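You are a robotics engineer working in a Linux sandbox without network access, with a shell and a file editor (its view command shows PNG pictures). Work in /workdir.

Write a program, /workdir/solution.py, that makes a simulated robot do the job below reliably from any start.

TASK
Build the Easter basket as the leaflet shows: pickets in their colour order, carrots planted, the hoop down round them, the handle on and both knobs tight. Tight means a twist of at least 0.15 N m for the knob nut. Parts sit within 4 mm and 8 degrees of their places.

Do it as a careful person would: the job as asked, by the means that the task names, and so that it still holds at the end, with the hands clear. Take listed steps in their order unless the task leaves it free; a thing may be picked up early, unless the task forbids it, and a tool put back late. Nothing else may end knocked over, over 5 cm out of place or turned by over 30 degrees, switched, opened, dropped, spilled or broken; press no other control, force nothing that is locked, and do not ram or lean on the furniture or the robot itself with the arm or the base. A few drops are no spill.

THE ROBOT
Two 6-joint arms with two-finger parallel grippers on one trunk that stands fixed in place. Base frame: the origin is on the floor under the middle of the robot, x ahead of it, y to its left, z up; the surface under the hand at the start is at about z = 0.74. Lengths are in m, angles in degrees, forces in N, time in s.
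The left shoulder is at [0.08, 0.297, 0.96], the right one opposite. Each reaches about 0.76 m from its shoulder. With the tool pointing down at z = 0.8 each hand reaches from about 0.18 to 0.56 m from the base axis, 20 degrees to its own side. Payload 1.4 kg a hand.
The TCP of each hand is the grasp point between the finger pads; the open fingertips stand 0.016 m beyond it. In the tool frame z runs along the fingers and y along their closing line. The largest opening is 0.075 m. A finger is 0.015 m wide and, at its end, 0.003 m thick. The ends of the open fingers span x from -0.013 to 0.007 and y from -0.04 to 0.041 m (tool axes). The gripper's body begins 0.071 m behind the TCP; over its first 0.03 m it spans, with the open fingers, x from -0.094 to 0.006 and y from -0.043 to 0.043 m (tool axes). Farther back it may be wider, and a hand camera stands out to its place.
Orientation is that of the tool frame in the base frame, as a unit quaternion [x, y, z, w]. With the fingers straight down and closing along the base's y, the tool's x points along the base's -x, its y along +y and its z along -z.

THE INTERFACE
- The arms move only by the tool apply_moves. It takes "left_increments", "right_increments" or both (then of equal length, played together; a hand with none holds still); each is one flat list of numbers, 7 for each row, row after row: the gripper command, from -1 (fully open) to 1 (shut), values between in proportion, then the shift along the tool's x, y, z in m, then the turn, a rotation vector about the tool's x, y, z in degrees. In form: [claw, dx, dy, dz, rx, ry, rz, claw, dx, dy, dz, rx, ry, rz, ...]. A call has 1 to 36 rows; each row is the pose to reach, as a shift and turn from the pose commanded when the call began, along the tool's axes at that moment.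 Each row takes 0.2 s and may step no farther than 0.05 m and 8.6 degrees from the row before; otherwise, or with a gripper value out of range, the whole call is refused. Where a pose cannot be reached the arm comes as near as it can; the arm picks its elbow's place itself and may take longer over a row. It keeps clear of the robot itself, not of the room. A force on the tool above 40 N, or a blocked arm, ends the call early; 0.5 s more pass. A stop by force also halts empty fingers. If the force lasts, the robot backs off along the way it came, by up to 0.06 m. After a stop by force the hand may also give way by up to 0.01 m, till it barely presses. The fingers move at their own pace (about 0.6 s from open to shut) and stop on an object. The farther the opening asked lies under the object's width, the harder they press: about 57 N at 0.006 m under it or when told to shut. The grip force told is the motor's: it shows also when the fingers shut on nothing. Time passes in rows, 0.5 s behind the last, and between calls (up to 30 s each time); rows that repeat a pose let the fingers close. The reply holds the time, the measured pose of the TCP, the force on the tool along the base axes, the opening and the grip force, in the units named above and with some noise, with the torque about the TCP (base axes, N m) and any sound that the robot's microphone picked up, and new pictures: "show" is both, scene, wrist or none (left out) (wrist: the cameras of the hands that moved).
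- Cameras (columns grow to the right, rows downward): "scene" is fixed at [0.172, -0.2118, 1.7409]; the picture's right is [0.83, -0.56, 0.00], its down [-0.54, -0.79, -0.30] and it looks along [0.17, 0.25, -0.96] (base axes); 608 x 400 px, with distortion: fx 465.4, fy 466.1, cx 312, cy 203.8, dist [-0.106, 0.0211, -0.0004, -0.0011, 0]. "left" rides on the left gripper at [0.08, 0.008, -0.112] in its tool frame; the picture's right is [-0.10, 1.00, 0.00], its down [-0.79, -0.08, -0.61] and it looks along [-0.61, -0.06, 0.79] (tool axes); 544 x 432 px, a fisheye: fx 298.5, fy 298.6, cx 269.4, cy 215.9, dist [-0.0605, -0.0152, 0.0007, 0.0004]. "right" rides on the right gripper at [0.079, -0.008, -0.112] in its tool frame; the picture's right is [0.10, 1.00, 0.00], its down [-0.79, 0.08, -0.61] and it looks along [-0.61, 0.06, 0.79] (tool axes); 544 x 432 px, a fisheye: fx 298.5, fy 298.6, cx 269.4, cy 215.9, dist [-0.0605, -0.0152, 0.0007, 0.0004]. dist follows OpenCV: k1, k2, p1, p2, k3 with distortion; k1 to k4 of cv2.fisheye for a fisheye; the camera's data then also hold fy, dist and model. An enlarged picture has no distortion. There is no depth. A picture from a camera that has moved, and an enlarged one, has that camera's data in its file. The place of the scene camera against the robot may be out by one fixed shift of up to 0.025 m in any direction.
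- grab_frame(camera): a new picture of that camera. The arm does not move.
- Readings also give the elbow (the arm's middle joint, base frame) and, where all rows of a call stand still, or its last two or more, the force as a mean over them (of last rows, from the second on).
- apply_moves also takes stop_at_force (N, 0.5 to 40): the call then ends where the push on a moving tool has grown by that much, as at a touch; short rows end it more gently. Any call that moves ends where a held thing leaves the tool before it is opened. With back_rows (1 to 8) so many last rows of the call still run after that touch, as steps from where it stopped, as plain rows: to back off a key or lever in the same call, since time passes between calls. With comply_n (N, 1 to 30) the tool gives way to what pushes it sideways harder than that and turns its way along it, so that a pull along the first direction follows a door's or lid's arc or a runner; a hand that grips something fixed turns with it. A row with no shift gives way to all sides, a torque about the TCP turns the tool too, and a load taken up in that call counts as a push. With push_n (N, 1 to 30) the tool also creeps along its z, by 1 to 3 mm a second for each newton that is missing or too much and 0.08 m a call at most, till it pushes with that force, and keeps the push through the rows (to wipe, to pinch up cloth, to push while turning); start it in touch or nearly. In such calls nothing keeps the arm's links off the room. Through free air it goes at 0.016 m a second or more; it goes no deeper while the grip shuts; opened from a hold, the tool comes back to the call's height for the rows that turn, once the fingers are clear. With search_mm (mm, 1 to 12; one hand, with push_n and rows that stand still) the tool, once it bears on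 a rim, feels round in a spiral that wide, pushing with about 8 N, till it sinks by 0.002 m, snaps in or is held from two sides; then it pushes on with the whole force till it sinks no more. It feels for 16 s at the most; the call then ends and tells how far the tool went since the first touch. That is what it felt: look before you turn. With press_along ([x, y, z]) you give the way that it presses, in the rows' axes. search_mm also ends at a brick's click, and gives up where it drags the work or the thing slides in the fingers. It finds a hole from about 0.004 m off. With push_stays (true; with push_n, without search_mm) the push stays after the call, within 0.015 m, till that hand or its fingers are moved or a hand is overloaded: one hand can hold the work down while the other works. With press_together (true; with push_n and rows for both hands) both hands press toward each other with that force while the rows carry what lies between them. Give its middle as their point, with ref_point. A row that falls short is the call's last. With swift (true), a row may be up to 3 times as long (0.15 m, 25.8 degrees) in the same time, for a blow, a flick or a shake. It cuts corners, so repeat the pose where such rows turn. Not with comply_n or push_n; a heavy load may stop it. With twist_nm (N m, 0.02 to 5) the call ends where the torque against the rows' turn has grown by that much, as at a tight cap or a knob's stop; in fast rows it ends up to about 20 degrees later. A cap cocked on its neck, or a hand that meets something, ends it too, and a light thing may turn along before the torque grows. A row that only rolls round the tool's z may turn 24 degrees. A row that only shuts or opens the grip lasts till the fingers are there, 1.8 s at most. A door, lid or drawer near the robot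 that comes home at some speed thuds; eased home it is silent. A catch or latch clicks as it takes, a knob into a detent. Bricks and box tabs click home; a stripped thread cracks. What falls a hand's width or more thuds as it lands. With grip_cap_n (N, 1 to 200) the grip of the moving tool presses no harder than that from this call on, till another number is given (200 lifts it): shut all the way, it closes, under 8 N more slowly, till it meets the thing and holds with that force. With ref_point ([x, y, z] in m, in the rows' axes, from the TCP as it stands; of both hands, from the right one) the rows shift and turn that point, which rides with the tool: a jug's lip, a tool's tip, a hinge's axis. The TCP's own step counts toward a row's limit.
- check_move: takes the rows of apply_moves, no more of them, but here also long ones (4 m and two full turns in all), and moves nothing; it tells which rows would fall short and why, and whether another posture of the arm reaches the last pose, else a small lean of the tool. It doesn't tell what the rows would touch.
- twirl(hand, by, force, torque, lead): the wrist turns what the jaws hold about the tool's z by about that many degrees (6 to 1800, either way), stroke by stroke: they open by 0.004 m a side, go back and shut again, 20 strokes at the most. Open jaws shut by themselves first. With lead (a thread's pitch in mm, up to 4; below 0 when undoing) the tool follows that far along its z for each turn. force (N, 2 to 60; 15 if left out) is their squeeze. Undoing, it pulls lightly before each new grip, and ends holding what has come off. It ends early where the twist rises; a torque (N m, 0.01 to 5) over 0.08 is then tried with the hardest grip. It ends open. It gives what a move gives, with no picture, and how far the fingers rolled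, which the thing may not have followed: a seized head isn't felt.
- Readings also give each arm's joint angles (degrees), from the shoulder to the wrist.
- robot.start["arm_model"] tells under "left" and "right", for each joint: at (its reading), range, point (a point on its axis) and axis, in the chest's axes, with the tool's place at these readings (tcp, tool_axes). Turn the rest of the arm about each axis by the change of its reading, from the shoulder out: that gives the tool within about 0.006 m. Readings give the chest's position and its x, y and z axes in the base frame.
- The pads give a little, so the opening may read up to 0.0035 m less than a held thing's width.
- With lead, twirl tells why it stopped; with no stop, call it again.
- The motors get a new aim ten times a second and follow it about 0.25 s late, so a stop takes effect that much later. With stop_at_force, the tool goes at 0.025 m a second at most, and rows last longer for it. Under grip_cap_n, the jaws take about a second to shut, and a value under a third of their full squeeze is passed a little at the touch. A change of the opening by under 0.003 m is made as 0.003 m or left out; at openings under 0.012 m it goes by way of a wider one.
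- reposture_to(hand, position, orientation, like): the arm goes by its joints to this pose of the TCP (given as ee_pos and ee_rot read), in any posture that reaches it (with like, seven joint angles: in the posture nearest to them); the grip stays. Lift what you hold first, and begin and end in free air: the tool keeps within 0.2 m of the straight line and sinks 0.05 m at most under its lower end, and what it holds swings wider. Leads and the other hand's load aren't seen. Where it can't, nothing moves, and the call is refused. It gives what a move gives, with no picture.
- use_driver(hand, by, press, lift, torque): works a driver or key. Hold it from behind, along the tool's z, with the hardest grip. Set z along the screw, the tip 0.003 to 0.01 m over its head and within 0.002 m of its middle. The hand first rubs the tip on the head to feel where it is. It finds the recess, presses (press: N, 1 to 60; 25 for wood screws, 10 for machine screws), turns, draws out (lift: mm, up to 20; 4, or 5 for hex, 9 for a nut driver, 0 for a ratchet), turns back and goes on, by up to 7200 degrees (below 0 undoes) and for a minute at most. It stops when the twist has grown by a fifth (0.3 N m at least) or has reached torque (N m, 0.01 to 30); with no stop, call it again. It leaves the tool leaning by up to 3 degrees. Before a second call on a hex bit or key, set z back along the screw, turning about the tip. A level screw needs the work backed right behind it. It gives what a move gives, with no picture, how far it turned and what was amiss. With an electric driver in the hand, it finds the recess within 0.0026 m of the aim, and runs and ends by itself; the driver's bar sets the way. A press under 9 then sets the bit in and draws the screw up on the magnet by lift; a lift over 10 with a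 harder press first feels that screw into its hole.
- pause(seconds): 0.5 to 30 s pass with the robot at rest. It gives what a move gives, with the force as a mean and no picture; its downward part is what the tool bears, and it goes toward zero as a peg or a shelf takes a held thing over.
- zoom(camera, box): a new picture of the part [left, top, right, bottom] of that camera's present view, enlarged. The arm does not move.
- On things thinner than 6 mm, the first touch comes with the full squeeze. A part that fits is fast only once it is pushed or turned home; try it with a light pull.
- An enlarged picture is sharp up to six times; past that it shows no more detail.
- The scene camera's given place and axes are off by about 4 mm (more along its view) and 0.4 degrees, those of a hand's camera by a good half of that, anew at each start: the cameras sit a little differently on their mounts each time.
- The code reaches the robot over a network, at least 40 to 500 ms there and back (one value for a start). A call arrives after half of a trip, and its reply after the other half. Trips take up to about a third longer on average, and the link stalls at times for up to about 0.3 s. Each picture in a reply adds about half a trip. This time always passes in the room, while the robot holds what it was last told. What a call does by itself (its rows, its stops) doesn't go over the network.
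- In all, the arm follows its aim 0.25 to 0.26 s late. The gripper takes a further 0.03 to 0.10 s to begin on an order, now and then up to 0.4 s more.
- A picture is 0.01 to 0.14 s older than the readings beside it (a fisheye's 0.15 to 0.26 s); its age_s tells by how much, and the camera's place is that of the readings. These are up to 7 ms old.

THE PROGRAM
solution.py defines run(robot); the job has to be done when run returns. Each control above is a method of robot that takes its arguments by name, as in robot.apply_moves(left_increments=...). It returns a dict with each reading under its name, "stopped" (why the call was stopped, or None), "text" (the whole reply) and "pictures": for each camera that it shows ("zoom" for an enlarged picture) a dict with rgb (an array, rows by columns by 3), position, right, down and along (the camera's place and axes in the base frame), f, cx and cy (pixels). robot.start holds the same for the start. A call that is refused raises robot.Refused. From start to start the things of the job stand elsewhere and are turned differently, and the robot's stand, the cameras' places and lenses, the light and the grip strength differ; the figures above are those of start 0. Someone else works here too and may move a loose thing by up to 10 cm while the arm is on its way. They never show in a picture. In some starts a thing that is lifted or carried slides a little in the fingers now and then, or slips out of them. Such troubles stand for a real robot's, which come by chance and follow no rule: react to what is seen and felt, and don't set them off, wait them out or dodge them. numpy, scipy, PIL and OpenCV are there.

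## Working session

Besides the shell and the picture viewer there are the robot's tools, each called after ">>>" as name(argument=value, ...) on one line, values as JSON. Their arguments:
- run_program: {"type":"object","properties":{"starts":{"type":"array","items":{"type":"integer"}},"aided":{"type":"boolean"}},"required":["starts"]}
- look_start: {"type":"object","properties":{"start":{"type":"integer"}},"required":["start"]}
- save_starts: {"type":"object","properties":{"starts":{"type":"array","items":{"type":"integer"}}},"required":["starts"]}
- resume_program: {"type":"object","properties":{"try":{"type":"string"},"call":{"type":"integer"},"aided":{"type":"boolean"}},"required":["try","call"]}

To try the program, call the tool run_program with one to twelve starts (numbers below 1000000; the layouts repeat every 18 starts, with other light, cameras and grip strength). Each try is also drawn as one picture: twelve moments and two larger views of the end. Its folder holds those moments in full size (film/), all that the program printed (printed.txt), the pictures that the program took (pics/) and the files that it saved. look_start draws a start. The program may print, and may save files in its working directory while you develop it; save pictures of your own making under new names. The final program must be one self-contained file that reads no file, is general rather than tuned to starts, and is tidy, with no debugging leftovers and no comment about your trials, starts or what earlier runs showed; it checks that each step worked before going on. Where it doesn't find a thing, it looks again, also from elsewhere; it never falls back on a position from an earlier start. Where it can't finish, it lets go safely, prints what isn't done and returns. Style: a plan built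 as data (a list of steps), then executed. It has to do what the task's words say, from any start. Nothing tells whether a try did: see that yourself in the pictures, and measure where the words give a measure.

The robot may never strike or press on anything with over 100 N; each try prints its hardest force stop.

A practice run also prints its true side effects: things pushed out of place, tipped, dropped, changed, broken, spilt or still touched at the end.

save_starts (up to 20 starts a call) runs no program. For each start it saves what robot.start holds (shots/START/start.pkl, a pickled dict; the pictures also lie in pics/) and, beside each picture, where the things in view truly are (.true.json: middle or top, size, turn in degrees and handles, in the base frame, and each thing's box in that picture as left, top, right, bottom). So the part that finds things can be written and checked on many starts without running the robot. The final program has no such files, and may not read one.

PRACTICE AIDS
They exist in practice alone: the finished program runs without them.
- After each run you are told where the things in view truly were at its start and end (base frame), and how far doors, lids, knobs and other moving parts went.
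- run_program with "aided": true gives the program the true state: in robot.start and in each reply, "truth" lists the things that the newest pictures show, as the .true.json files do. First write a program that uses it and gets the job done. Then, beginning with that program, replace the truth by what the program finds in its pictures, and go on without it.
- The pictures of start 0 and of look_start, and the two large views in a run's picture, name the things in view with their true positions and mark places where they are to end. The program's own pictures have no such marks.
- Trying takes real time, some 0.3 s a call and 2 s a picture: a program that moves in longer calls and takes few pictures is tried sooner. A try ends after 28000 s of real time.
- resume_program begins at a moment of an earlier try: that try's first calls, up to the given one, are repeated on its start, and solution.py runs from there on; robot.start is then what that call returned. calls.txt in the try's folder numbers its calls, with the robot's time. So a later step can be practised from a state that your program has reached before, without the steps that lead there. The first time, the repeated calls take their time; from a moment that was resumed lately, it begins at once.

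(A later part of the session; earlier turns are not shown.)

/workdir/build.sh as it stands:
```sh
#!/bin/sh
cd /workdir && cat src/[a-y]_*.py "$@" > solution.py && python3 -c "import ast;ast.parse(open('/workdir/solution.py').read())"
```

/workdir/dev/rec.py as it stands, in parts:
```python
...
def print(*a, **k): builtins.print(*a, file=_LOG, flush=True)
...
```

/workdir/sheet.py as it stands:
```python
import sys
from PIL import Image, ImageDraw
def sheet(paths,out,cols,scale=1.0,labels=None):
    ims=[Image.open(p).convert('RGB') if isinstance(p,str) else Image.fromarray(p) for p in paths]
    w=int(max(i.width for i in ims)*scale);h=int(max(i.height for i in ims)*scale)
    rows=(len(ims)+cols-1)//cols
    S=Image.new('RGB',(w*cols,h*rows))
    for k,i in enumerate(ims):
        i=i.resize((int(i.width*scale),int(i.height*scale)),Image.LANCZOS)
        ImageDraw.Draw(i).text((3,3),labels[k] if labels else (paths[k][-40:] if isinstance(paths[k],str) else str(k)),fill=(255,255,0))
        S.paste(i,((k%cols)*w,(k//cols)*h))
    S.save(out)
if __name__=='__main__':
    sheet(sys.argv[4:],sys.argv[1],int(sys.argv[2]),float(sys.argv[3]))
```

```bash
cd /workdir && grep -v " see " runs/016_start5/log.txt | cut -c1-170 | sed -n '1,60p'; echo ...; grep -n "CHECKPOINT" runs/016_start5/log.txt
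```

```text
[1] t3 l travel [0.25 0.45 1.  ] err [ 0.8 -0.5  0.8 -0.1 -0.2  0.1] F [2.9 0.8 0.7] M [ 0.11 -0.04  0.04] w 75.1 0.1
[2] t6 r travel [ 0.25 -0.45  1.  ] err [ 1.4  0.9 -0.1  0.1 -0.2 -0.1] F [ 3.6 -2.   1.2] M [-0.06 -0.03 -0.05] w 75.1 0.1
[6] t12 r travel [ 0.3  -0.23  0.97] err [ 0.7 -0.6 -0.7 -0.2 -0.1  0.2] F [-0.2 -1.7  0.6] M [-0.01  0.03  0.04] w 75.1 0.1
[8] t15 r travel [ 0.3  -0.04  0.97] err [-0.4 -0.8  1.6 -0.2 -0.2 -0. ] F [-3.2 -3.6 -1. ] M [-0.01 -0.03  0.01] w 75.1 0.0
[10] t18 r travel [ 0.42 -0.12  0.97] err [ 0.5 -0.1 -1.6  0.   0.4 -0. ] F [1.8 1.3 0.4] M [ 0.04  0.05 -0.03] w 75.1 0.0
[12] t22 r travel [ 0.25 -0.45  1.  ] err [ 0.3 -0.9  0.   0.2 -0.2 -0.2] F [ 2.8 -1.2  1.2] M [-0.07  0.   -0.06] w 75.1 0.1
[13] t24 l travel [0.3  0.23 0.97] err [ 0.8  1.4 -0.5  0.1 -0.1 -0.3] F [-0.1 -0.5  0.4] M [ 0.03 -0.01 -0.03] w 75.1 0.0
[15] t27 l travel [0.3  0.04 0.97] err [ 1.8  2.  -1.4  0.1  0.1  0.1] F [-2.7  2.9 -1.7] M [-0.03 -0.06 -0.04] w 75.1 0.1
[17] t29 l travel [0.42 0.12 0.97] err [ 0.5 -2.7 -1.3  0.   0.2  0.2] F [ 2.7 -2.4  0.8] M [-0.01  0.04  0.03] w 75.1 0.0
[19] t33 l travel [0.25 0.45 1.  ] err [ 0.4  0.4  0.5 -0.  -0.2  0.1] F [2.3 1.2 1.3] M [0.08 0.   0.05] w 75.1 0.1
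CHECKPOINT 19 fitted 0 real 38
== TAKE left lilac picket tilt 15 [0.466 0.229 0.746]
[20] t39 l travel [0.466 0.241 0.865] err [ 0.1  0.4  1.5 -0.3  0.1 -0.3] F [-2.9  1.  -0.1] M [-0.01  0.04 -0.02] w 19.4 0.0
[22] t41 l glide z106.1 err [ 0.2 -0.1  0.6 -0.1 -0.1 -0. ] F [0.2 1.1 1.3] M [-0.03  0.07 -0.02] w 19.4 0.0
[24] t43 l glide z88.6 err [-0.2 -0.9  0.8 -0.1  0.1 -0.1] F [0.1 0.9 1.6] M [-0.03  0.04 -0.04] w 19.4 0.1
[26] t45 l grip 0  F [0.  1.2 2.6] M [-0.01  0.   -0.03] w 4.1 57.1
[27] t47 l glide z114.8 err [-0.9 -0.5 -1.7  0.1 -0.1  0.1] F [ 0.   0.1 -1.8] M [-0.02 -0.05 -0.05] w 4.1 57.1
== LOWER left lilac picket base [ 0.452 -0.008  0.747]
[29] t56 l travel [ 0.451 -0.007  0.857] err [ 0.3  0.5  1.9 -0.1 -0.6 -0.4] F [ 3.8 -2.1  2.1] M [0.06 0.04 0.03] w 4.1 56.7
[31] t57 l glide z108.2 err [-2.1  0.4 -1.6 -0.2  0.3  0.3] F [-3.9  2.6  0.6] M [0.06 0.03 0.06] w 4.1 56.4
[33] t59 l glide z104.7 err [ 0.7 -0.8  1.5  0.1 -0.3 -0.3] F [-5.1  3.3 -0.9] M [0.04 0.02 0.03] w 4.1 56.6
[34] t61 l glide z93.2 err [ 0.7 -0.  -2.2  0.  -0.1 -0. ] F [ 4.4 -4.   1.1] M [0.02 0.08 0.  ] w 4.1 56.7
[35] t63 l glide z86.2 err [ 0.2 -0.6  2.5  0.2  0.   0.1] F [1.3 0.6 3. ] M [0.03 0.03 0.05] w 4.1 57.5
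   miss [ 0.9 -0.5  0.2 -0.1]
[37] t64 l grip 19  F [-2.1  2.8 -1.7] M [-0.02 -0.03 -0.01] w 19.1 0.1
[38] t67 l glide z125.3 err [-0.1  0.8 -1.7  0.   0.1 -0. ] F [ 4.1 -2.1 -0.2] M [-0.01  0.04 -0.05] w 19.1 0.0
fitted lilac picket [ 0.773 -0.111  0.832 -1.012]
CHECKPOINT 39 fitted 1 real 80
== TAKE left blue picket tilt 10 [0.334 0.229 0.746]
[40] t74 l travel [0.334 0.237 0.866] err [ 0.9 -1.   1.1 -0.2  0.2  0.1] F [-0.2 -1.1 -0.2] M [0.07 0.02 0.04] w 19.1 0.0
[42] t75 l glide z126.1 err [ 0.1  0.5  0.8 -0.2  0.3  0.1] F [ 2.8 -1.4  0. ] M [0.01 0.   0.02] w 19.1 0.0
[44] t77 l glide z106.7 err [-1.4 -0.6 -1.2  0.   0.1 -0. ] F [-1.1  0.5  1.2] M [ 0.06  0.   -0.08] w 19.1 0.0
[46] t79 l glide z88.8 err [-0.6  0.2 -1.1  0.4  0.1  0. ] F [2.4 0.4 1.8] M [-0.02  0.05 -0.05] w 19.1 0.1
[48] t80 l grip 0  F [1.8 1.1 2.5] M [-0.04  0.02 -0.04] w 4.1 56.9
[49] t83 l glide z114.5 err [ 0.3 -1.   0.3 -0.2 -0.1  0.3] F [ 0.5  0.  -2.1] M [-0.06 -0.01  0.01] w 4.1 56.7
== LOWER left blue picket base [ 0.421 -0.001  0.747]
[51] t92 l travel [ 0.419 -0.001  0.856] err [ 2.2  1.9  0.7 -0.  -0.3 -0.3] F [-0.8 -0.5  0.6] M [0.06 0.01 0.03] w 4.1 56.9
[53] t94 l glide z105.9 err [-1.   0.2  1.  -0.1  0.2  0.5] F [-3.4  2.4 -0.7] M [-0.01 -0.03 -0.03] w 4.1 57.5
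[55] t96 l glide z102.0 err [ 0.6  0.7 -1.8 -0.3  0.3  0.2] F [ 5.9 -4.4  0.4] M [0.03 0.07 0.04] w 4.1 56.6
[56] t98 l glide z90.5 err [-0.4  0.5  0.7 -0.1  0.2 -0.1] F [-0.3  0.8  0. ] M [ 0.07  0.01 -0.04] w 4.1 57.0
[57] t99 l glide z83.5 err [-0.2  0.6  4.2 -0.1  0.1  0.1] F [-0.8 -0.5  2.7] M [0.05 0.03 0.04] w 4.1 56.9
   miss [ 0.8  1.2  0.1 -0. ]
[59] t101 l grip 19  F [-0.5 -0.3 -0.1] M [0.01 0.01 0.04] w 19.1 0.1
[60] t103 l glide z125.1 err [-0.5  1.1 -3.7 -0.3  0.6 -0.1] F [ 0.6 -0.1 -1. ] M [-0.01 -0.04 -0.05] w 19.1 0.2
fitted blue picket [ 0.934 -0.017  2.041 -1.599]
CHECKPOINT 61 fitted 2 real 118
== TAKE left yellow picket tilt 10 [0.333 0.177 0.746]
[62] t110 l travel [0.333 0.185 0.866] err [-0.7 -1.   1.5 -0.  -0.3  0.2] F [1.5 0.3 0.1] M [-0.07 -0.02  0.04] w 19.1 0.0
[64] t112 l glide z106.6 err [-0.5  0.1 -1.6  0.3  0.  -0.3] F [ 0.9 -0.8  0.8] M [0.04 0.01 0.  ] w 19.1 0.2
[66] t114 l glide z89.0 err [ 0.5  1.  -0.3  0.4 -0.1  0. ] F [0.8 0.4 0.6] M [-0.03  0.04 -0.02] w 19.1 0.1
[68] t115 l glide z88.9 err [-0.1  0.7 -0.2  0.1  0.1 -0.4] F [ 3.5 -1.2  0.1] M [-0.02  0.06 -0.04] w 19.1 0.1
[69] t116 l grip 0  F [ 1.7  0.1 -0.3] M [-0.01  0.01 -0.02] w 4.1 57.4
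[70] t118 l glide z115.4 err [-0.8 -0.  -0.2  0.1  0.   0. ] F [ 0.2 -0.5 -2.2] M [ 0.   -0.06  0.01] w 4.1 56.9
== LOWER left yellow picket base [0.391 0.004 0.747]
[72] t125 l travel [0.388 0.004 0.857] err [-0.1  1.4 -0.1 -0.2  0.2 -0.2] F [-1.4  1.4  0.2] M [-0.06  0.03 -0.06] w 4.1 57.0
[74] t127 l glide z108.0 err [ 0.   0.1  0.4 -0.   0.   0.1] F [-0.6  0.1  1. ] M [-0.01  0.01  0.01] w 4.1 56.8
[76] t128 l glide z104.7 err [ 0.4  0.5 -0.9 -0.1  0.  -0.2] F [ 0.5  1.1 -0.1] M [-0.03  0.04 -0.06] w 4.1 57.0
[77] t131 l glide z93.2 err [0.5 0.1 1.4 0.1 0.  0. ] F [0.3 0.4 1.4] M [0.04 0.05 0.03] w 4.1 57.5
[78] t132 l glide z86.2 err [ 0.3 -0.1  2.2  0.1 -0.1 -0.3] F [0.9 0.2 3.1] M [-0.03  0.03  0.05] w 4.1 56.9
   miss [ 0.4 -0.8  0.1  0.3]
...
99:CHECKPOINT 19 fitted 0 real 38
143:CHECKPOINT 39 fitted 1 real 80
187:CHECKPOINT 61 fitted 2 real 118
227:CHECKPOINT 82 fitted 3 real 153
273:CHECKPOINT 103 fitted 4 real 191
295:CHECKPOINT 113 fitted 4 real 211
524:CHECKPOINT 155 fitted 4 real 287
563:CHECKPOINT 171 fitted 4 real 310
588:CHECKPOINT 181 fitted 4 real 325
613:CHECKPOINT 192 fitted 4 real 341
637:CHECKPOINT 203 fitted 4 real 355
662:CHECKPOINT 213 fitted 4 real 369
687:CHECKPOINT 224 fitted 4 real 383
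712:CHECKPOINT 235 fitted 4 real 397
744:CHECKPOINT 247 fitted 4 real 414
766:CHECKPOINT 260 fitted 4 real 433
```

View /workdir/runs/016_start5/film.png

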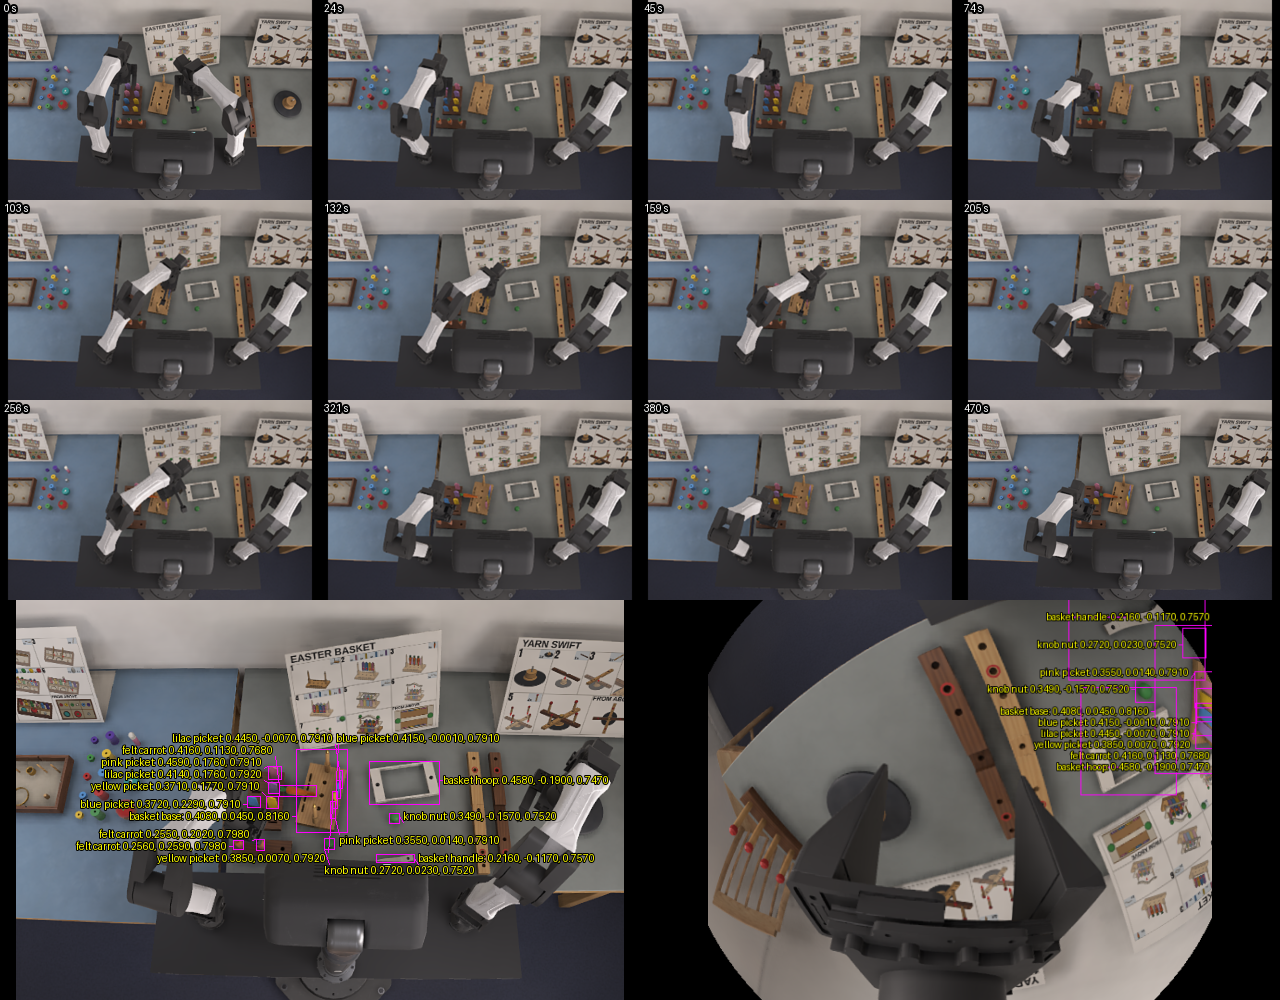

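```bash
cd /workdir && sed -n '273,325p' runs/016_start5/log.txt | cut -c1-200; echo ...;  sed -n '524,590p' runs/016_start5/log.txt | cut -c1-200
```

```text
CHECKPOINT 103 fitted 4 real 191
== TAKE left carrot tilt 20 [0.258 0.146 0.746]
[104] t183 l travel [0.265 0.17  0.876] err [ 0.1 -1.4  0.1  0.2  0.1 -0.1] F [ 0.7 -0.3  0.7] M [0.05 0.01 0.  ] w 36.0 0.1
   [105] see l carrot rack share 0.93 n 57 moved [-1.1  1.3 -1.9  0.3  0.3  0.1]
   [105] see l carrot share 0.98 n 75 moved [-0.  -0.5  0.8 -0.3 -0.7  0. ]
   [105] see l base share 0.95 n 484 moved [ 0.4  1.2  1.1  0.1 -0.2  0.2]
   [105] see l picket rack share 0.99 n 48 moved [ 1.2  0.   0.4  0.1 -0.  -0.2]
   [105] see l hoop share 0.75 n 315 moved [ 0.1 -1.3 -1.2 -0.   0.2 -0.2]
   [105] see l hoop share 0.77 n 319 moved [-2.6 -1.8 -0.6 -0.   0.1 -0.1]
   [105] see l handle share 0.86 n 118 moved [-0.7 -0.8  0.6 -0.1  0.1  0.5]
   [105] see l knob nut share 0.91 n 36 moved [ 0.5  0.  -0.6  0.1 -0.1  0. ]
   [105] see l knob nut share 1.00 n 50 moved [-0.2  0.1 -0.1 -0.  -0.  -0. ]
[106] t186 l glide z94.0 err [-0.5  0.1 -1.4  0.2 -0.3  0. ] F [0.3 0.3 1.3] M [-0.04  0.02 -0.02] w 36.0 0.1
   [107] see l carrot rack share 1.00 n 23 moved [-0.5  0.4  0.1 -0.   0.1 -0.1]
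   [107] see l carrot share 0.89 n 75 moved [ 1.7 -0.2  2.2  0.2  0.6  0. ]
[108] t188 l glide z79.4 err [ 0.2  0.5 -0.9  0.2  0.1 -0.5] F [0.  0.8 1.3] M [ 0.05  0.02 -0.05] w 36.0 0.0
   [109] see l carrot rack share 1.00 n 27 moved [-0.   0.1 -0.5 -0.  -0.   0. ]
   [109] see l carrot share 0.93 n 75 moved [ 0.6 -0.1  0.4  0.  -0.1 -0. ]
[110] t189 l grip 20  F [1.4 0.3 0.6] M [ 0.05 -0.02  0.  ] w 20.3 1.4
[112] t191 l grip 36  F [ 0.   0.8 -0.1] M [-0.01  0.01 -0.04] w 36.5 0.1
[113] t194 l glide z136.4 err [-0.2  1.   0.6 -0.3  0.1  0. ] F [-1.  -0.8 -0.6] M [ 0.03 -0.02  0.07] w 36.5 0.0
the fingers missed the carrot
CHECKPOINT 113 fitted 4 real 211
== TAKE left carrot tilt 20 [0.26  0.147 0.749]
[114] t198 l travel [0.268 0.171 0.879] err [-0.2  1.3 -0.2  0.2  0.1  0.1] F [-1.8  0.6 -0.6] M [ 0.   -0.05  0.03] w 36.5 0.0
   [115] see l carrot rack share 0.94 n 56 moved [-1.4  1.  -1.8  0.3  0.3  0. ]
   [115] see l carrot share 0.99 n 75 moved [-0.2 -0.2  0.2 -0.  -0.1  0. ]
   [115] see l base share 0.94 n 492 moved [ 0.2  0.9  1.3  0.1 -0.3  0. ]
   [115] see l picket rack share 0.99 n 50 moved [ 0.2  0.   0.   0.   0.  -0.1]
   [115] see l hoop share 0.75 n 318 moved [ 0.  -1.1 -1.  -0.   0.2 -0.2]
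   [115] see l hoop share 0.77 n 319 moved [-3.7 -1.6 -0.2  0.   0.  -0.2]
   [115] see l handle share 0.87 n 114 moved [-0.3  0.  -0.2 -0.  -0.   0.3]
   [115] see l knob nut share 0.86 n 34 moved [ 0.6  0.1 -0.8  0.1 -0.   0.1]
   [115] see l knob nut share 1.00 n 53 moved [ 0.   0.1 -0.2  0.  -0.  -0. ]
[116] t202 l glide z96.7 err [ 0.   0.4 -0.2  0.  -0.2 -0.1] F [0.9 0.2 1.9] M [ 0.01  0.06 -0.05] w 36.5 0.1
   [117] see l carrot rack share 1.00 n 22 moved [-0.4 -0.   0.3 -0.   0.1 -0. ]
   [117] see l carrot share 0.94 n 75 moved [ 0.5 -0.   0.5 -0.2 -0.1  0. ]
[118] t204 l glide z79.9 err [-0.1  0.2  0.2  0.3 -0.   0. ] F [ 0.5 -0.2  1.1] M [-0.05  0.04 -0.02] w 36.5 0.1
   [119] see l carrot rack share 1.00 n 27 moved [ 0.   0.2 -0.5  0.  -0.   0. ]
   [119] see l carrot share 0.93 n 75 moved [0.3 0.  0.1 0.  0.  0. ]
[120] t206 l grip 20  F [ 0.7 -0.2  1.8] M [ 0.    0.06 -0.02] w 18.6 2.9
[121] t208 l glide z102.5 err [-0.   0.4  0.7  0.   0.   0.2] F [ 0.3  0.1 -3. ] M [-0.03 -0.06 -0.02] w 18.6 2.5
   [122] see l carrot rack share 0.99 n 21 moved [-0.2 -0.4  0.2 -0.1  0.  -0. ]
   [122] see l carrot share 0.46 n 55 moved [-3.6  0.6 -3.5 -0.4 -3.3  0. ]
   [122] see l carrot share 0.79 n 49 moved [-1.8 -0.1  4.5 -2.2 -4.7  0.5]
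== LOWER left carrot base [0.416 0.041 0.747]
[123] t214 l travel [0.416 0.051 0.839] err [-1.3 -2.9  0.8 -0.  -0.2  0.4] F [0.1 0.3 0.6] M [-0.01  0.02 -0.02] w 18.6 3.0
   [124] see l base share 0.97 n 509 moved [-1.3  0.2 -0.7 -0.   0.2 -0. ]
   [124] see l carrot share 0.78 n 50 moved [0.  0.4 0.2 0.3 0.3 0. ]
   [124] see l carrot share 0.87 n 57 moved [ -6.9   3.1 -13.9  -0.9  -2.9  -1.5]
   [124] see l hoop share 0.76 n 67 moved [-0.2 -0.2 -0.4 -0.   0.  -0.1]
   [124] see l hoop share 0.77 n 66 moved [-2.  -0.6  0.1  0.  -0.  -0.3]
   [124] see l handle share 0.72 n 191 moved [ 0.3 -0.6 -0.1 -0.  -0.2 -0.7]
...
CHECKPOINT 155 fitted 4 real 287
[156] t280 r travel [ 0.25 -0.45  1.  ] err [ 0.5  0.4  0.  -0.1  0.   0. ] F [ 0.8 -0.7 -1.3] M [ 0.   -0.05 -0.01] w 75.1 0.0
== TAKE left carrot tilt 20 [0.262 0.201 0.746]
[158] t287 l travel [0.269 0.224 0.876] err [ 0.6  0.6  1.3 -0.5 -0.2  0. ] F [1.  0.2 0.1] M [0.05 0.04 0.01] w 36.8 0.1
   [159] see l carrot rack share 0.93 n 97 moved [ 0.1  0.8 -0.4  0.2  0.2 -0.5]
   [159] see l carrot share 0.94 n 75 moved [ 0.4 -0.7  1.2  0.3 -0.2 -0. ]
   [159] see l base share 0.91 n 442 moved [ 0.7  0.9  0.4 -0.1 -0.1  0.3]
   [159] see l picket rack share 0.97 n 89 moved [ 0.9 -0.2  0.5  0.1 -0.  -0.1]
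   [159] see l hoop share 0.82 n 250 moved [ 0.  -0.6 -0.7 -0.   0.1 -0.1]
   [159] see l hoop share 0.75 n 246 moved [-2.8 -0.9 -0.1 -0.   0.   0. ]
   [159] see l handle share 0.78 n 98 moved [ 0.  -0.2  0.4 -0.1  0.1  0.1]
   [159] see l handle share 0.73 n 98 moved [ 1.8 -0.3 -0.1  0.  -0.   1. ]
   [159] see l knob nut share 0.84 n 22 moved [ 0.4  0.1 -0.3  0.   0.   0. ]
   [159] see l knob nut share 0.94 n 26 moved [ 1.6  6.1 -0.   0.  -0.  -2.5]
   [159] see l knob nut share 1.00 n 30 moved [-0.  0. -0. -0. -0. -0.]
[160] t288 l glide z138.6 err [-1.5  0.1 -1.   0.6 -0.2 -0.1] F [-3.4 -0.2  0. ] M [ 0.07 -0.04  0.08] w 36.8 0.1
   [161] see l carrot rack share 0.94 n 97 moved [ 0.5  1.8 -0.8  0.3  0.1 -0.4]
   [161] see l carrot share 0.97 n 75 moved [ 0.6 -1.   0.4 -0.1 -0.6  0. ]
   [161] see l base share 0.90 n 438 moved [ 0.3  1.2  0.2 -0.  -0.1  0.2]
   [161] see l picket rack share 0.94 n 90 moved [-0.8  0.4  0.2 -0.  -0.  -0. ]
   [161] see l hoop share 0.83 n 230 moved [ 0.  -0.7 -0.3 -0.   0.  -0.1]
   [161] see l hoop share 0.78 n 230 moved [-1.3 -1.  -0.  -0.  -0.  -0.1]
   [161] see l handle share 0.65 n 83 moved [ 0.4 -0.   0.5 -0.1  0.1 -0. ]
   [161] see l handle share 0.64 n 83 moved [ 2.4 -1.6 -0.1  0.   0.  -1. ]
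   [161] see l knob nut share 0.92 n 20 moved [-0.2 -0.1  0.1 -0.   0.   0. ]
   [161] see l knob nut share 1.00 n 38 moved [-0.   0.  -0.1  0.  -0.  -0. ]
[162] t292 l glide z96.8 err [-0.7  1.1 -0.1  0.3 -0.1 -0.4] F [ 1.2 -0.1  1.3] M [-0.04  0.06 -0.03] w 36.8 0.1
   [163] see l carrot rack share 0.80 n 44 moved [-0.2  0.6  0.1  0.1 -0.   0.7]
   [163] see l carrot rack share 0.83 n 43 moved [-0.5  0.7 -0.   0.  -0.   0.9]
   [163] see l carrot share 0.93 n 75 moved [ 0.9 -1.3  0.4 -0.2 -0.2 -0.1]
[164] t294 l glide z80.1 err [-0.2  1.  -0.8  0.3 -0.2 -0.2] F [1.  0.5 0.9] M [-0.01  0.01 -0.04] w 36.8 0.1
   [165] see l carrot rack share 0.80 n 42 moved [ 0.8  1.9 -0.7  0.1 -0.1  0.3]
   [165] see l carrot rack share 0.82 n 42 moved [-0.8  2.  -2.   0.1 -0.1  0.4]
   [165] see l carrot share 0.92 n 75 moved [-0.9 -0.2 -0.8  0.1 -0.3 -0. ]
[166] t295 l glide z79.9 err [-0.1  0.7  0.3 -0.1  0.   0. ] F [2.9 0.8 0.3] M [-0.02  0.06 -0.06] w 36.8 0.0
   [167] apply_moves stopped in row 1 (left hand): the held thing left the tool; the commanded pose is now the measured one stopped in row 1 (left hand): the held thing left the tool; the commanded po
[170] t299 l grip 36  F [-0.6  0.6  0.6] M [-0.01  0.02  0.01] w 37.1 0.0
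[171] t303 l glide z139.4 err [ 0.6  0.5 -0.  -0.2  0.  -0. ] F [-0.6 -0.3 -1.2] M [-0.06 -0.04  0.02] w 37.1 0.0
the left arm stopped: stopped in row 1 (left hand): the held thing left the tool; the commanded pose is now the measured one
CHECKPOINT 171 fitted 4 real 310
== TAKE left carrot tilt 20 [0.263 0.204 0.749]
[172] t306 l travel [0.27  0.227 0.879] err [ 0.7  0.7  0.4  0.   0.  -0.3] F [-1.3 -0.2 -0.5] M [ 0.04 -0.04 -0.03] w 37.1 0.1
   [173] see l carrot rack share 0.94 n 102 moved [-1.2 -1.8 -0.6 -0.   0.3 -0.6]
   [173] see l carrot share 0.97 n 75 moved [ 0.2  0.8  0.8 -0.2 -0.1 -0. ]
   [173] see l base share 0.90 n 439 moved [-0.4  0.2  0.1 -0.  -0.   0.1]
   [173] see l picket rack share 0.98 n 102 moved [-0.2  0.1  0.2 -0.  -0.  -0. ]
   [173] see l hoop share 0.80 n 252 moved [ 0.  -0.9 -0.5 -0.   0.1 -0.1]
   [173] see l hoop share 0.74 n 252 moved [-1.6 -1.2 -0.2 -0.   0.  -0. ]
   [173] see l handle share 0.76 n 99 moved [ 0.1 -0.2  0.4 -0.1  0.1  0.1]
   [173] see l handle share 0.73 n 98 moved [ 1.8 -0.2 -0.2  0.  -0.   1.1]
   [173] see l knob nut share 0.90 n 16 moved [ 0.1 -0.8  0.1 -0.   0.   0. ]
   [173] see l knob nut share 1.00 n 29 moved [ 0.   0.  -0.1 -0.  -0.  -0. ]
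[174] t309 l glide z98.4 err [ 0.3  0.1  0.4 -0.1  0.  -0. ] F [-0.4  1.3  0.4] M [ 0.05  0.02 -0.01] w 37.1 0.0
   [175] see l carrot rack share 0.79 n 44 moved [-0.1  1.4  0.1  0.2 -0.   0.3]
   [175] see l carrot rack share 0.80 n 45 moved [-0.2  1.6 -0.1  0.  -0.   0.5]
   [175] see l carrot share 0.94 n 75 moved [ 0.6 -1.3 -0.9 -0.4 -0.6 -0.1]
[176] t312 l glide z80.7 err [-0.9  0.9 -1.1  0.2 -0.1 -0.4] F [-1.  -0.2  0.3] M [ 0.01 -0.03  0.02] w 37.1 0.0
   [177] see l carrot rack share 0.79 n 44 moved [-1.7  1.2 -2.9  0.3  0.2  0.3]
   [177] see l carrot rack share 0.83 n 43 moved [-4.3  1.4 -4.3  0.2 -0.1  0.3]
   [177] see l carrot share 0.89 n 77 moved [2.8 0.1 1.3 0.2 0.1 0. ]
[178] t313 l grip 20  F [ 1.8 -0.1  1.1] M [0.01 0.04 0.02] w 20.3 1.5
[180] t315 l grip 36  F [-0.9 -0.1  0.1] M [-0.02  0.01  0.02] w 36.2 0.0
[181] t318 l glide z140.7 err [-0.4  0.2 -2.1 -0.1 -0.1 -0.1] F [ 0.4 -1.2 -2.6] M [-0.05 -0.03  0.03] w 36.2 0.1
the fingers missed the carrot
CHECKPOINT 181 fitted 4 real 325
== TAKE left carrot tilt 20 [0.265 0.204 0.752]
[182] t321 l travel [0.272 0.228 0.881] err [ 0.  -0.3 -0.4 -0.1 -0.1 -0.1] F [ 0.3  0.5 -1.2] M [0.01 0.   0.03] w 36.2 0.0
```

```bash
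cd /workdir && sed -n '1,3p;101,112p' runs/016_start5/calls.txt | cut -c1-150; ls runs/016_start5/ runs/016_start5/cp; du -sh runs/016_start5; df -h . | tail -1; python3 sheet.py v/a.png 3 1 runs/016_start5/ov/109.jpg runs/016_start5/ov/122.jpg runs/016_start5/ov/124.jpg
```

```text
1 3.1 s apply_moves
2 6.2 s apply_moves
3 6.3 s zoom
101 169.5 s apply_moves
102 171.8 s apply_moves
103 171.9 s grab_frame
104 182.6 s apply_moves
105 182.7 s grab_frame
106 186.2 s apply_moves
107 186.3 s zoom
108 188.0 s apply_moves
109 188.1 s zoom
110 189.3 s apply_moves
111 190.1 s apply_moves
112 191.2 s apply_moves
runs/016_start5/:
calls.txt
cp
film
film.png
log.txt
ov
pics
printed.txt
rec.pkl
solution.py

runs/016_start5/cp:
103.pkl
113.pkl
155.pkl
171.pkl
181.pkl
19.pkl
192.pkl
203.pkl
213.pkl
224.pkl
235.pkl
247.pkl
260.pkl
39.pkl
61.pkl
82.pkl
163M	runs/016_start5
/dev/vda        252G  2.5G   79G   3% /
```

View /workdir/v/a.png

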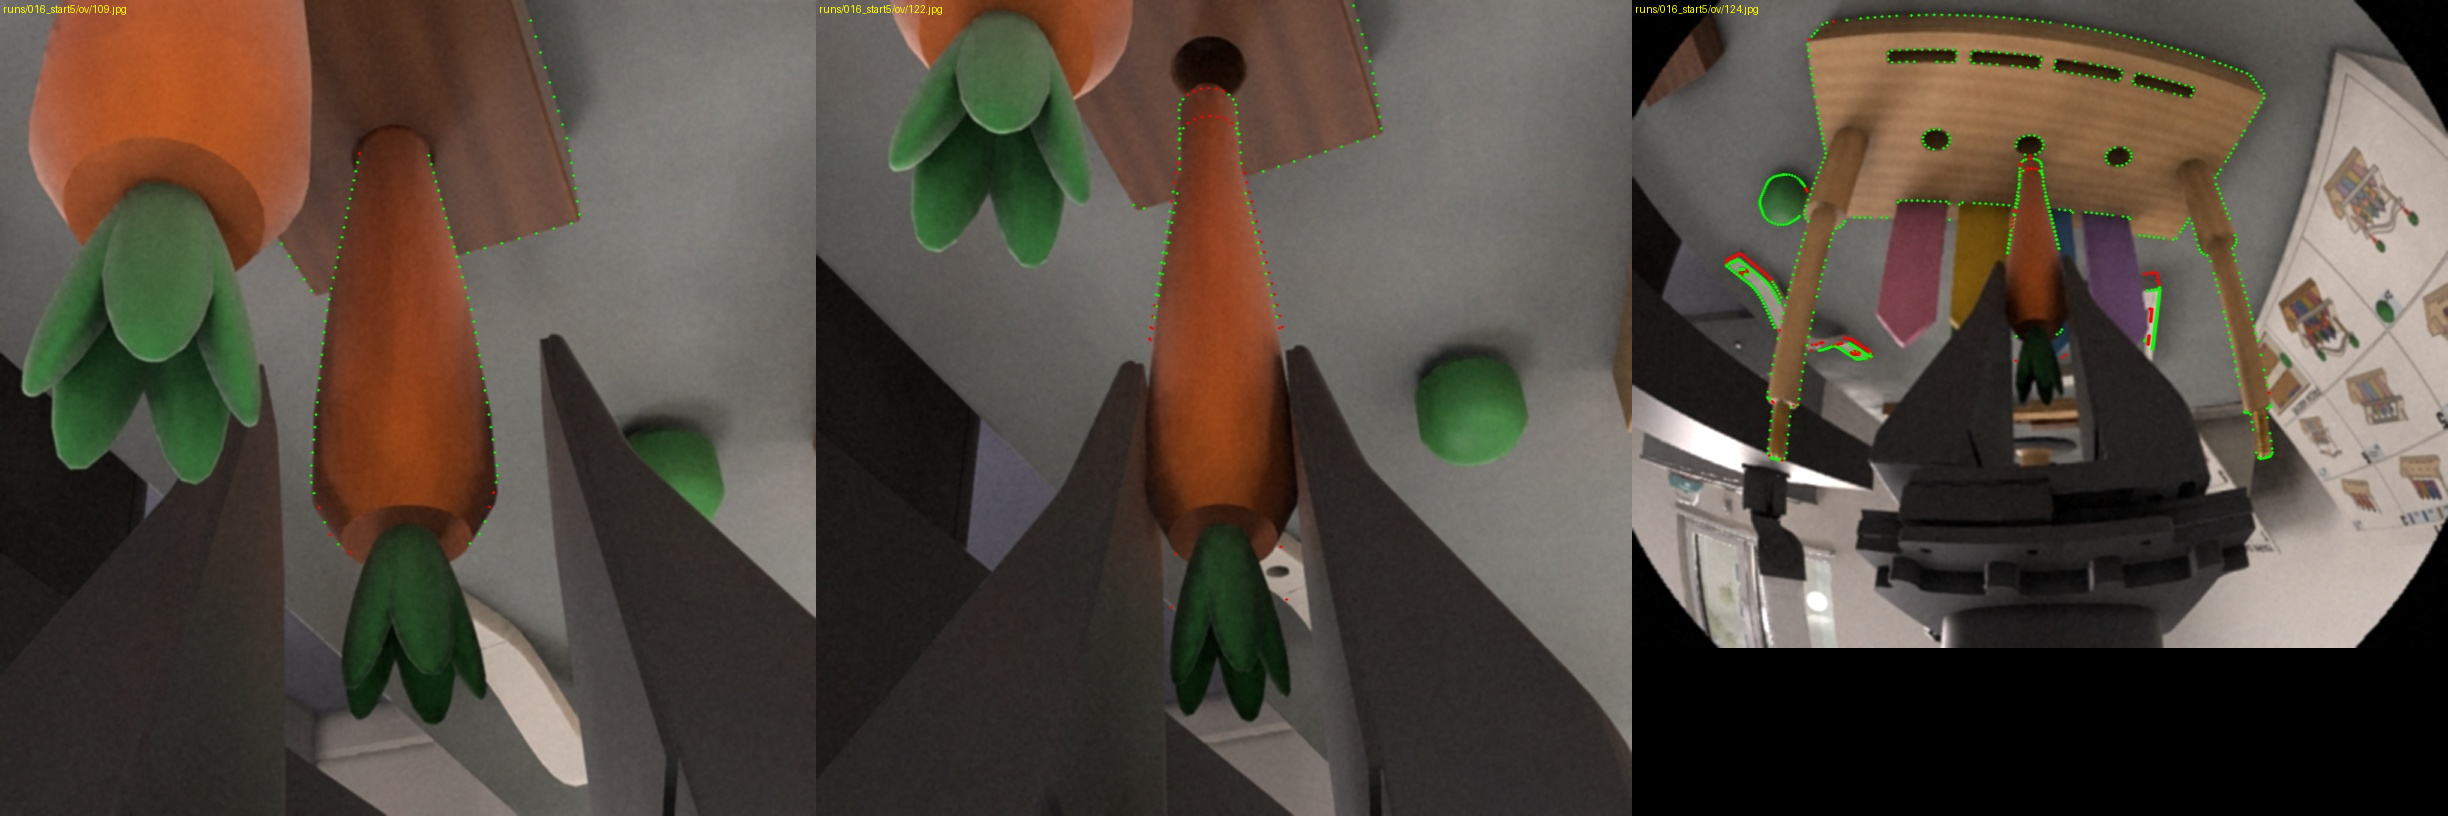

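```bash
cd /workdir && cat > dev/y4.py <<'E'
def run(robot):
    for w in (20, 16, 12, 8, 0):
        r = robot.apply_moves(left_increments=[1 - w / 37.5, 0, 0, 0, 0, 0, 0] * 4)
        builtins.print(w, r['left_width'], r['left_grip_force'], r['stopped'])
    robot.zoom(camera='left', box=[170, 110, 370, 310])
    r = robot.apply_moves(left_increments=[1 - 36 / 37.5, 0, 0, 0, 0, 0, 0] * 4)
    robot.zoom(camera='left', box=[170, 110, 370, 310])
    r = robot.apply_moves(left_increments=[1 - 36 / 37.5, 0, 0, -0.04, 0, 0, 0] * 2)
    r = robot.apply_moves(left_increments=[1 - 36 / 37.5, 0, 0, 0.04, 0, 0, 0] * 3)
    for w in (0, 0):
        r = robot.apply_moves(left_increments=[1 - w / 37.5, 0, 0, 0, 0, 0, 0], grip_cap_n=10)
        builtins.print(w, r['left_width'], r['left_grip_force'], r['stopped'])
    r = robot.apply_moves(left_increments=[1 - 36 / 37.5, 0, 0, 0, 0, 0, 0] * 4)
    r = robot.apply_moves(left_increments=[1 - 36 / 37.5, 0, 0, -0.04, 0, 0, 0] * 2)
E
./build.sh dev/rec.py dev/y4.py
```

```text
(no output)
```

>>> resume_program(try="016_start5", call=109)

```text
start 5: the program ran to its end; ended at 206 s after 14 calls; force stops 0; side effects: none; picture: runs/017_start5/film.png
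truly, at the start (base frame, m): basket base middle [0.408, 0.045, 0.816], turned 169.0 degrees; pink picket middle [0.416, 0.228, 0.791], turned -91.0 degrees; yellow picket middle [0.371, 0.177, 0.791], turned -91.0 degrees; blue picket middle [0.328, 0.23, 0.791], turned -91.0 degrees; lilac picket middle [0.46, 0.228, 0.791], turned -91.0 degrees; lilac picket middle [0.415, 0.176, 0.791], turned -91.0 degrees; blue picket middle [0.372, 0.229, 0.791], turned -91.0 degrees; yellow picket middle [0.327, 0.178, 0.791], turned -91.0 degrees; pink picket middle [0.459, 0.176, 0.791], turned -91.0 degrees; felt carrot middle [0.256, 0.259, 0.798], turned -92.0 degrees; felt carrot middle [0.254, 0.203, 0.798], turned -92.0 degrees; felt carrot middle [0.253, 0.147, 0.798], turned -92.0 degrees; basket hoop middle [0.458, -0.19, 0.747], turned 99.0 degrees; basket handle middle [0.216, -0.117, 0.757], turned 104.0 degrees; knob nut middle [0.272, 0.023, 0.752], turned -2.0 degrees; knob nut middle [0.349, -0.157, 0.752], turned -155.0 degrees
truly, at the end (base frame, m): basket base middle [0.408, 0.045, 0.816], turned 169.0 degrees; pink picket middle [0.355, 0.014, 0.791], turned -11.0 degrees; yellow picket middle [0.371, 0.177, 0.791], turned -91.0 degrees; blue picket middle [0.415, -0.001, 0.791], turned -11.0 degrees; lilac picket middle [0.445, -0.007, 0.791], turned -11.0 degrees; lilac picket middle [0.415, 0.176, 0.791], turned -91.0 degrees; blue picket middle [0.372, 0.229, 0.791], turned -91.0 degrees; yellow picket middle [0.385, 0.007, 0.792], turned -11.0 degrees; pink picket middle [0.459, 0.176, 0.791], turned -91.0 degrees; felt carrot middle [0.256, 0.259, 0.798], turned -92.0 degrees; felt carrot middle [0.254, 0.203, 0.798], turned -92.0 degrees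; felt carrot middle [0.253, 0.147, 0.798], turned -89.0 degrees; basket hoop middle [0.458, -0.19, 0.747], turned 99.0 degrees; basket handle middle [0.216, -0.117, 0.757], turned 104.0 degrees; knob nut middle [0.272, 0.023, 0.752], turned -2.0 degrees; knob nut middle [0.349, -0.157, 0.752], turned -155.0 degrees
20 0.0203 2.1 None
16 0.0162 0.6 stopped in row 3 (left hand): the held thing left the tool; the commanded pose is now the measured one
12 0.0142 15.2 None
8 0.0122 30.8 None
0 0.0113 57.1 None
0 0.0154 9.9 None
0 0.0154 9.5 None
```

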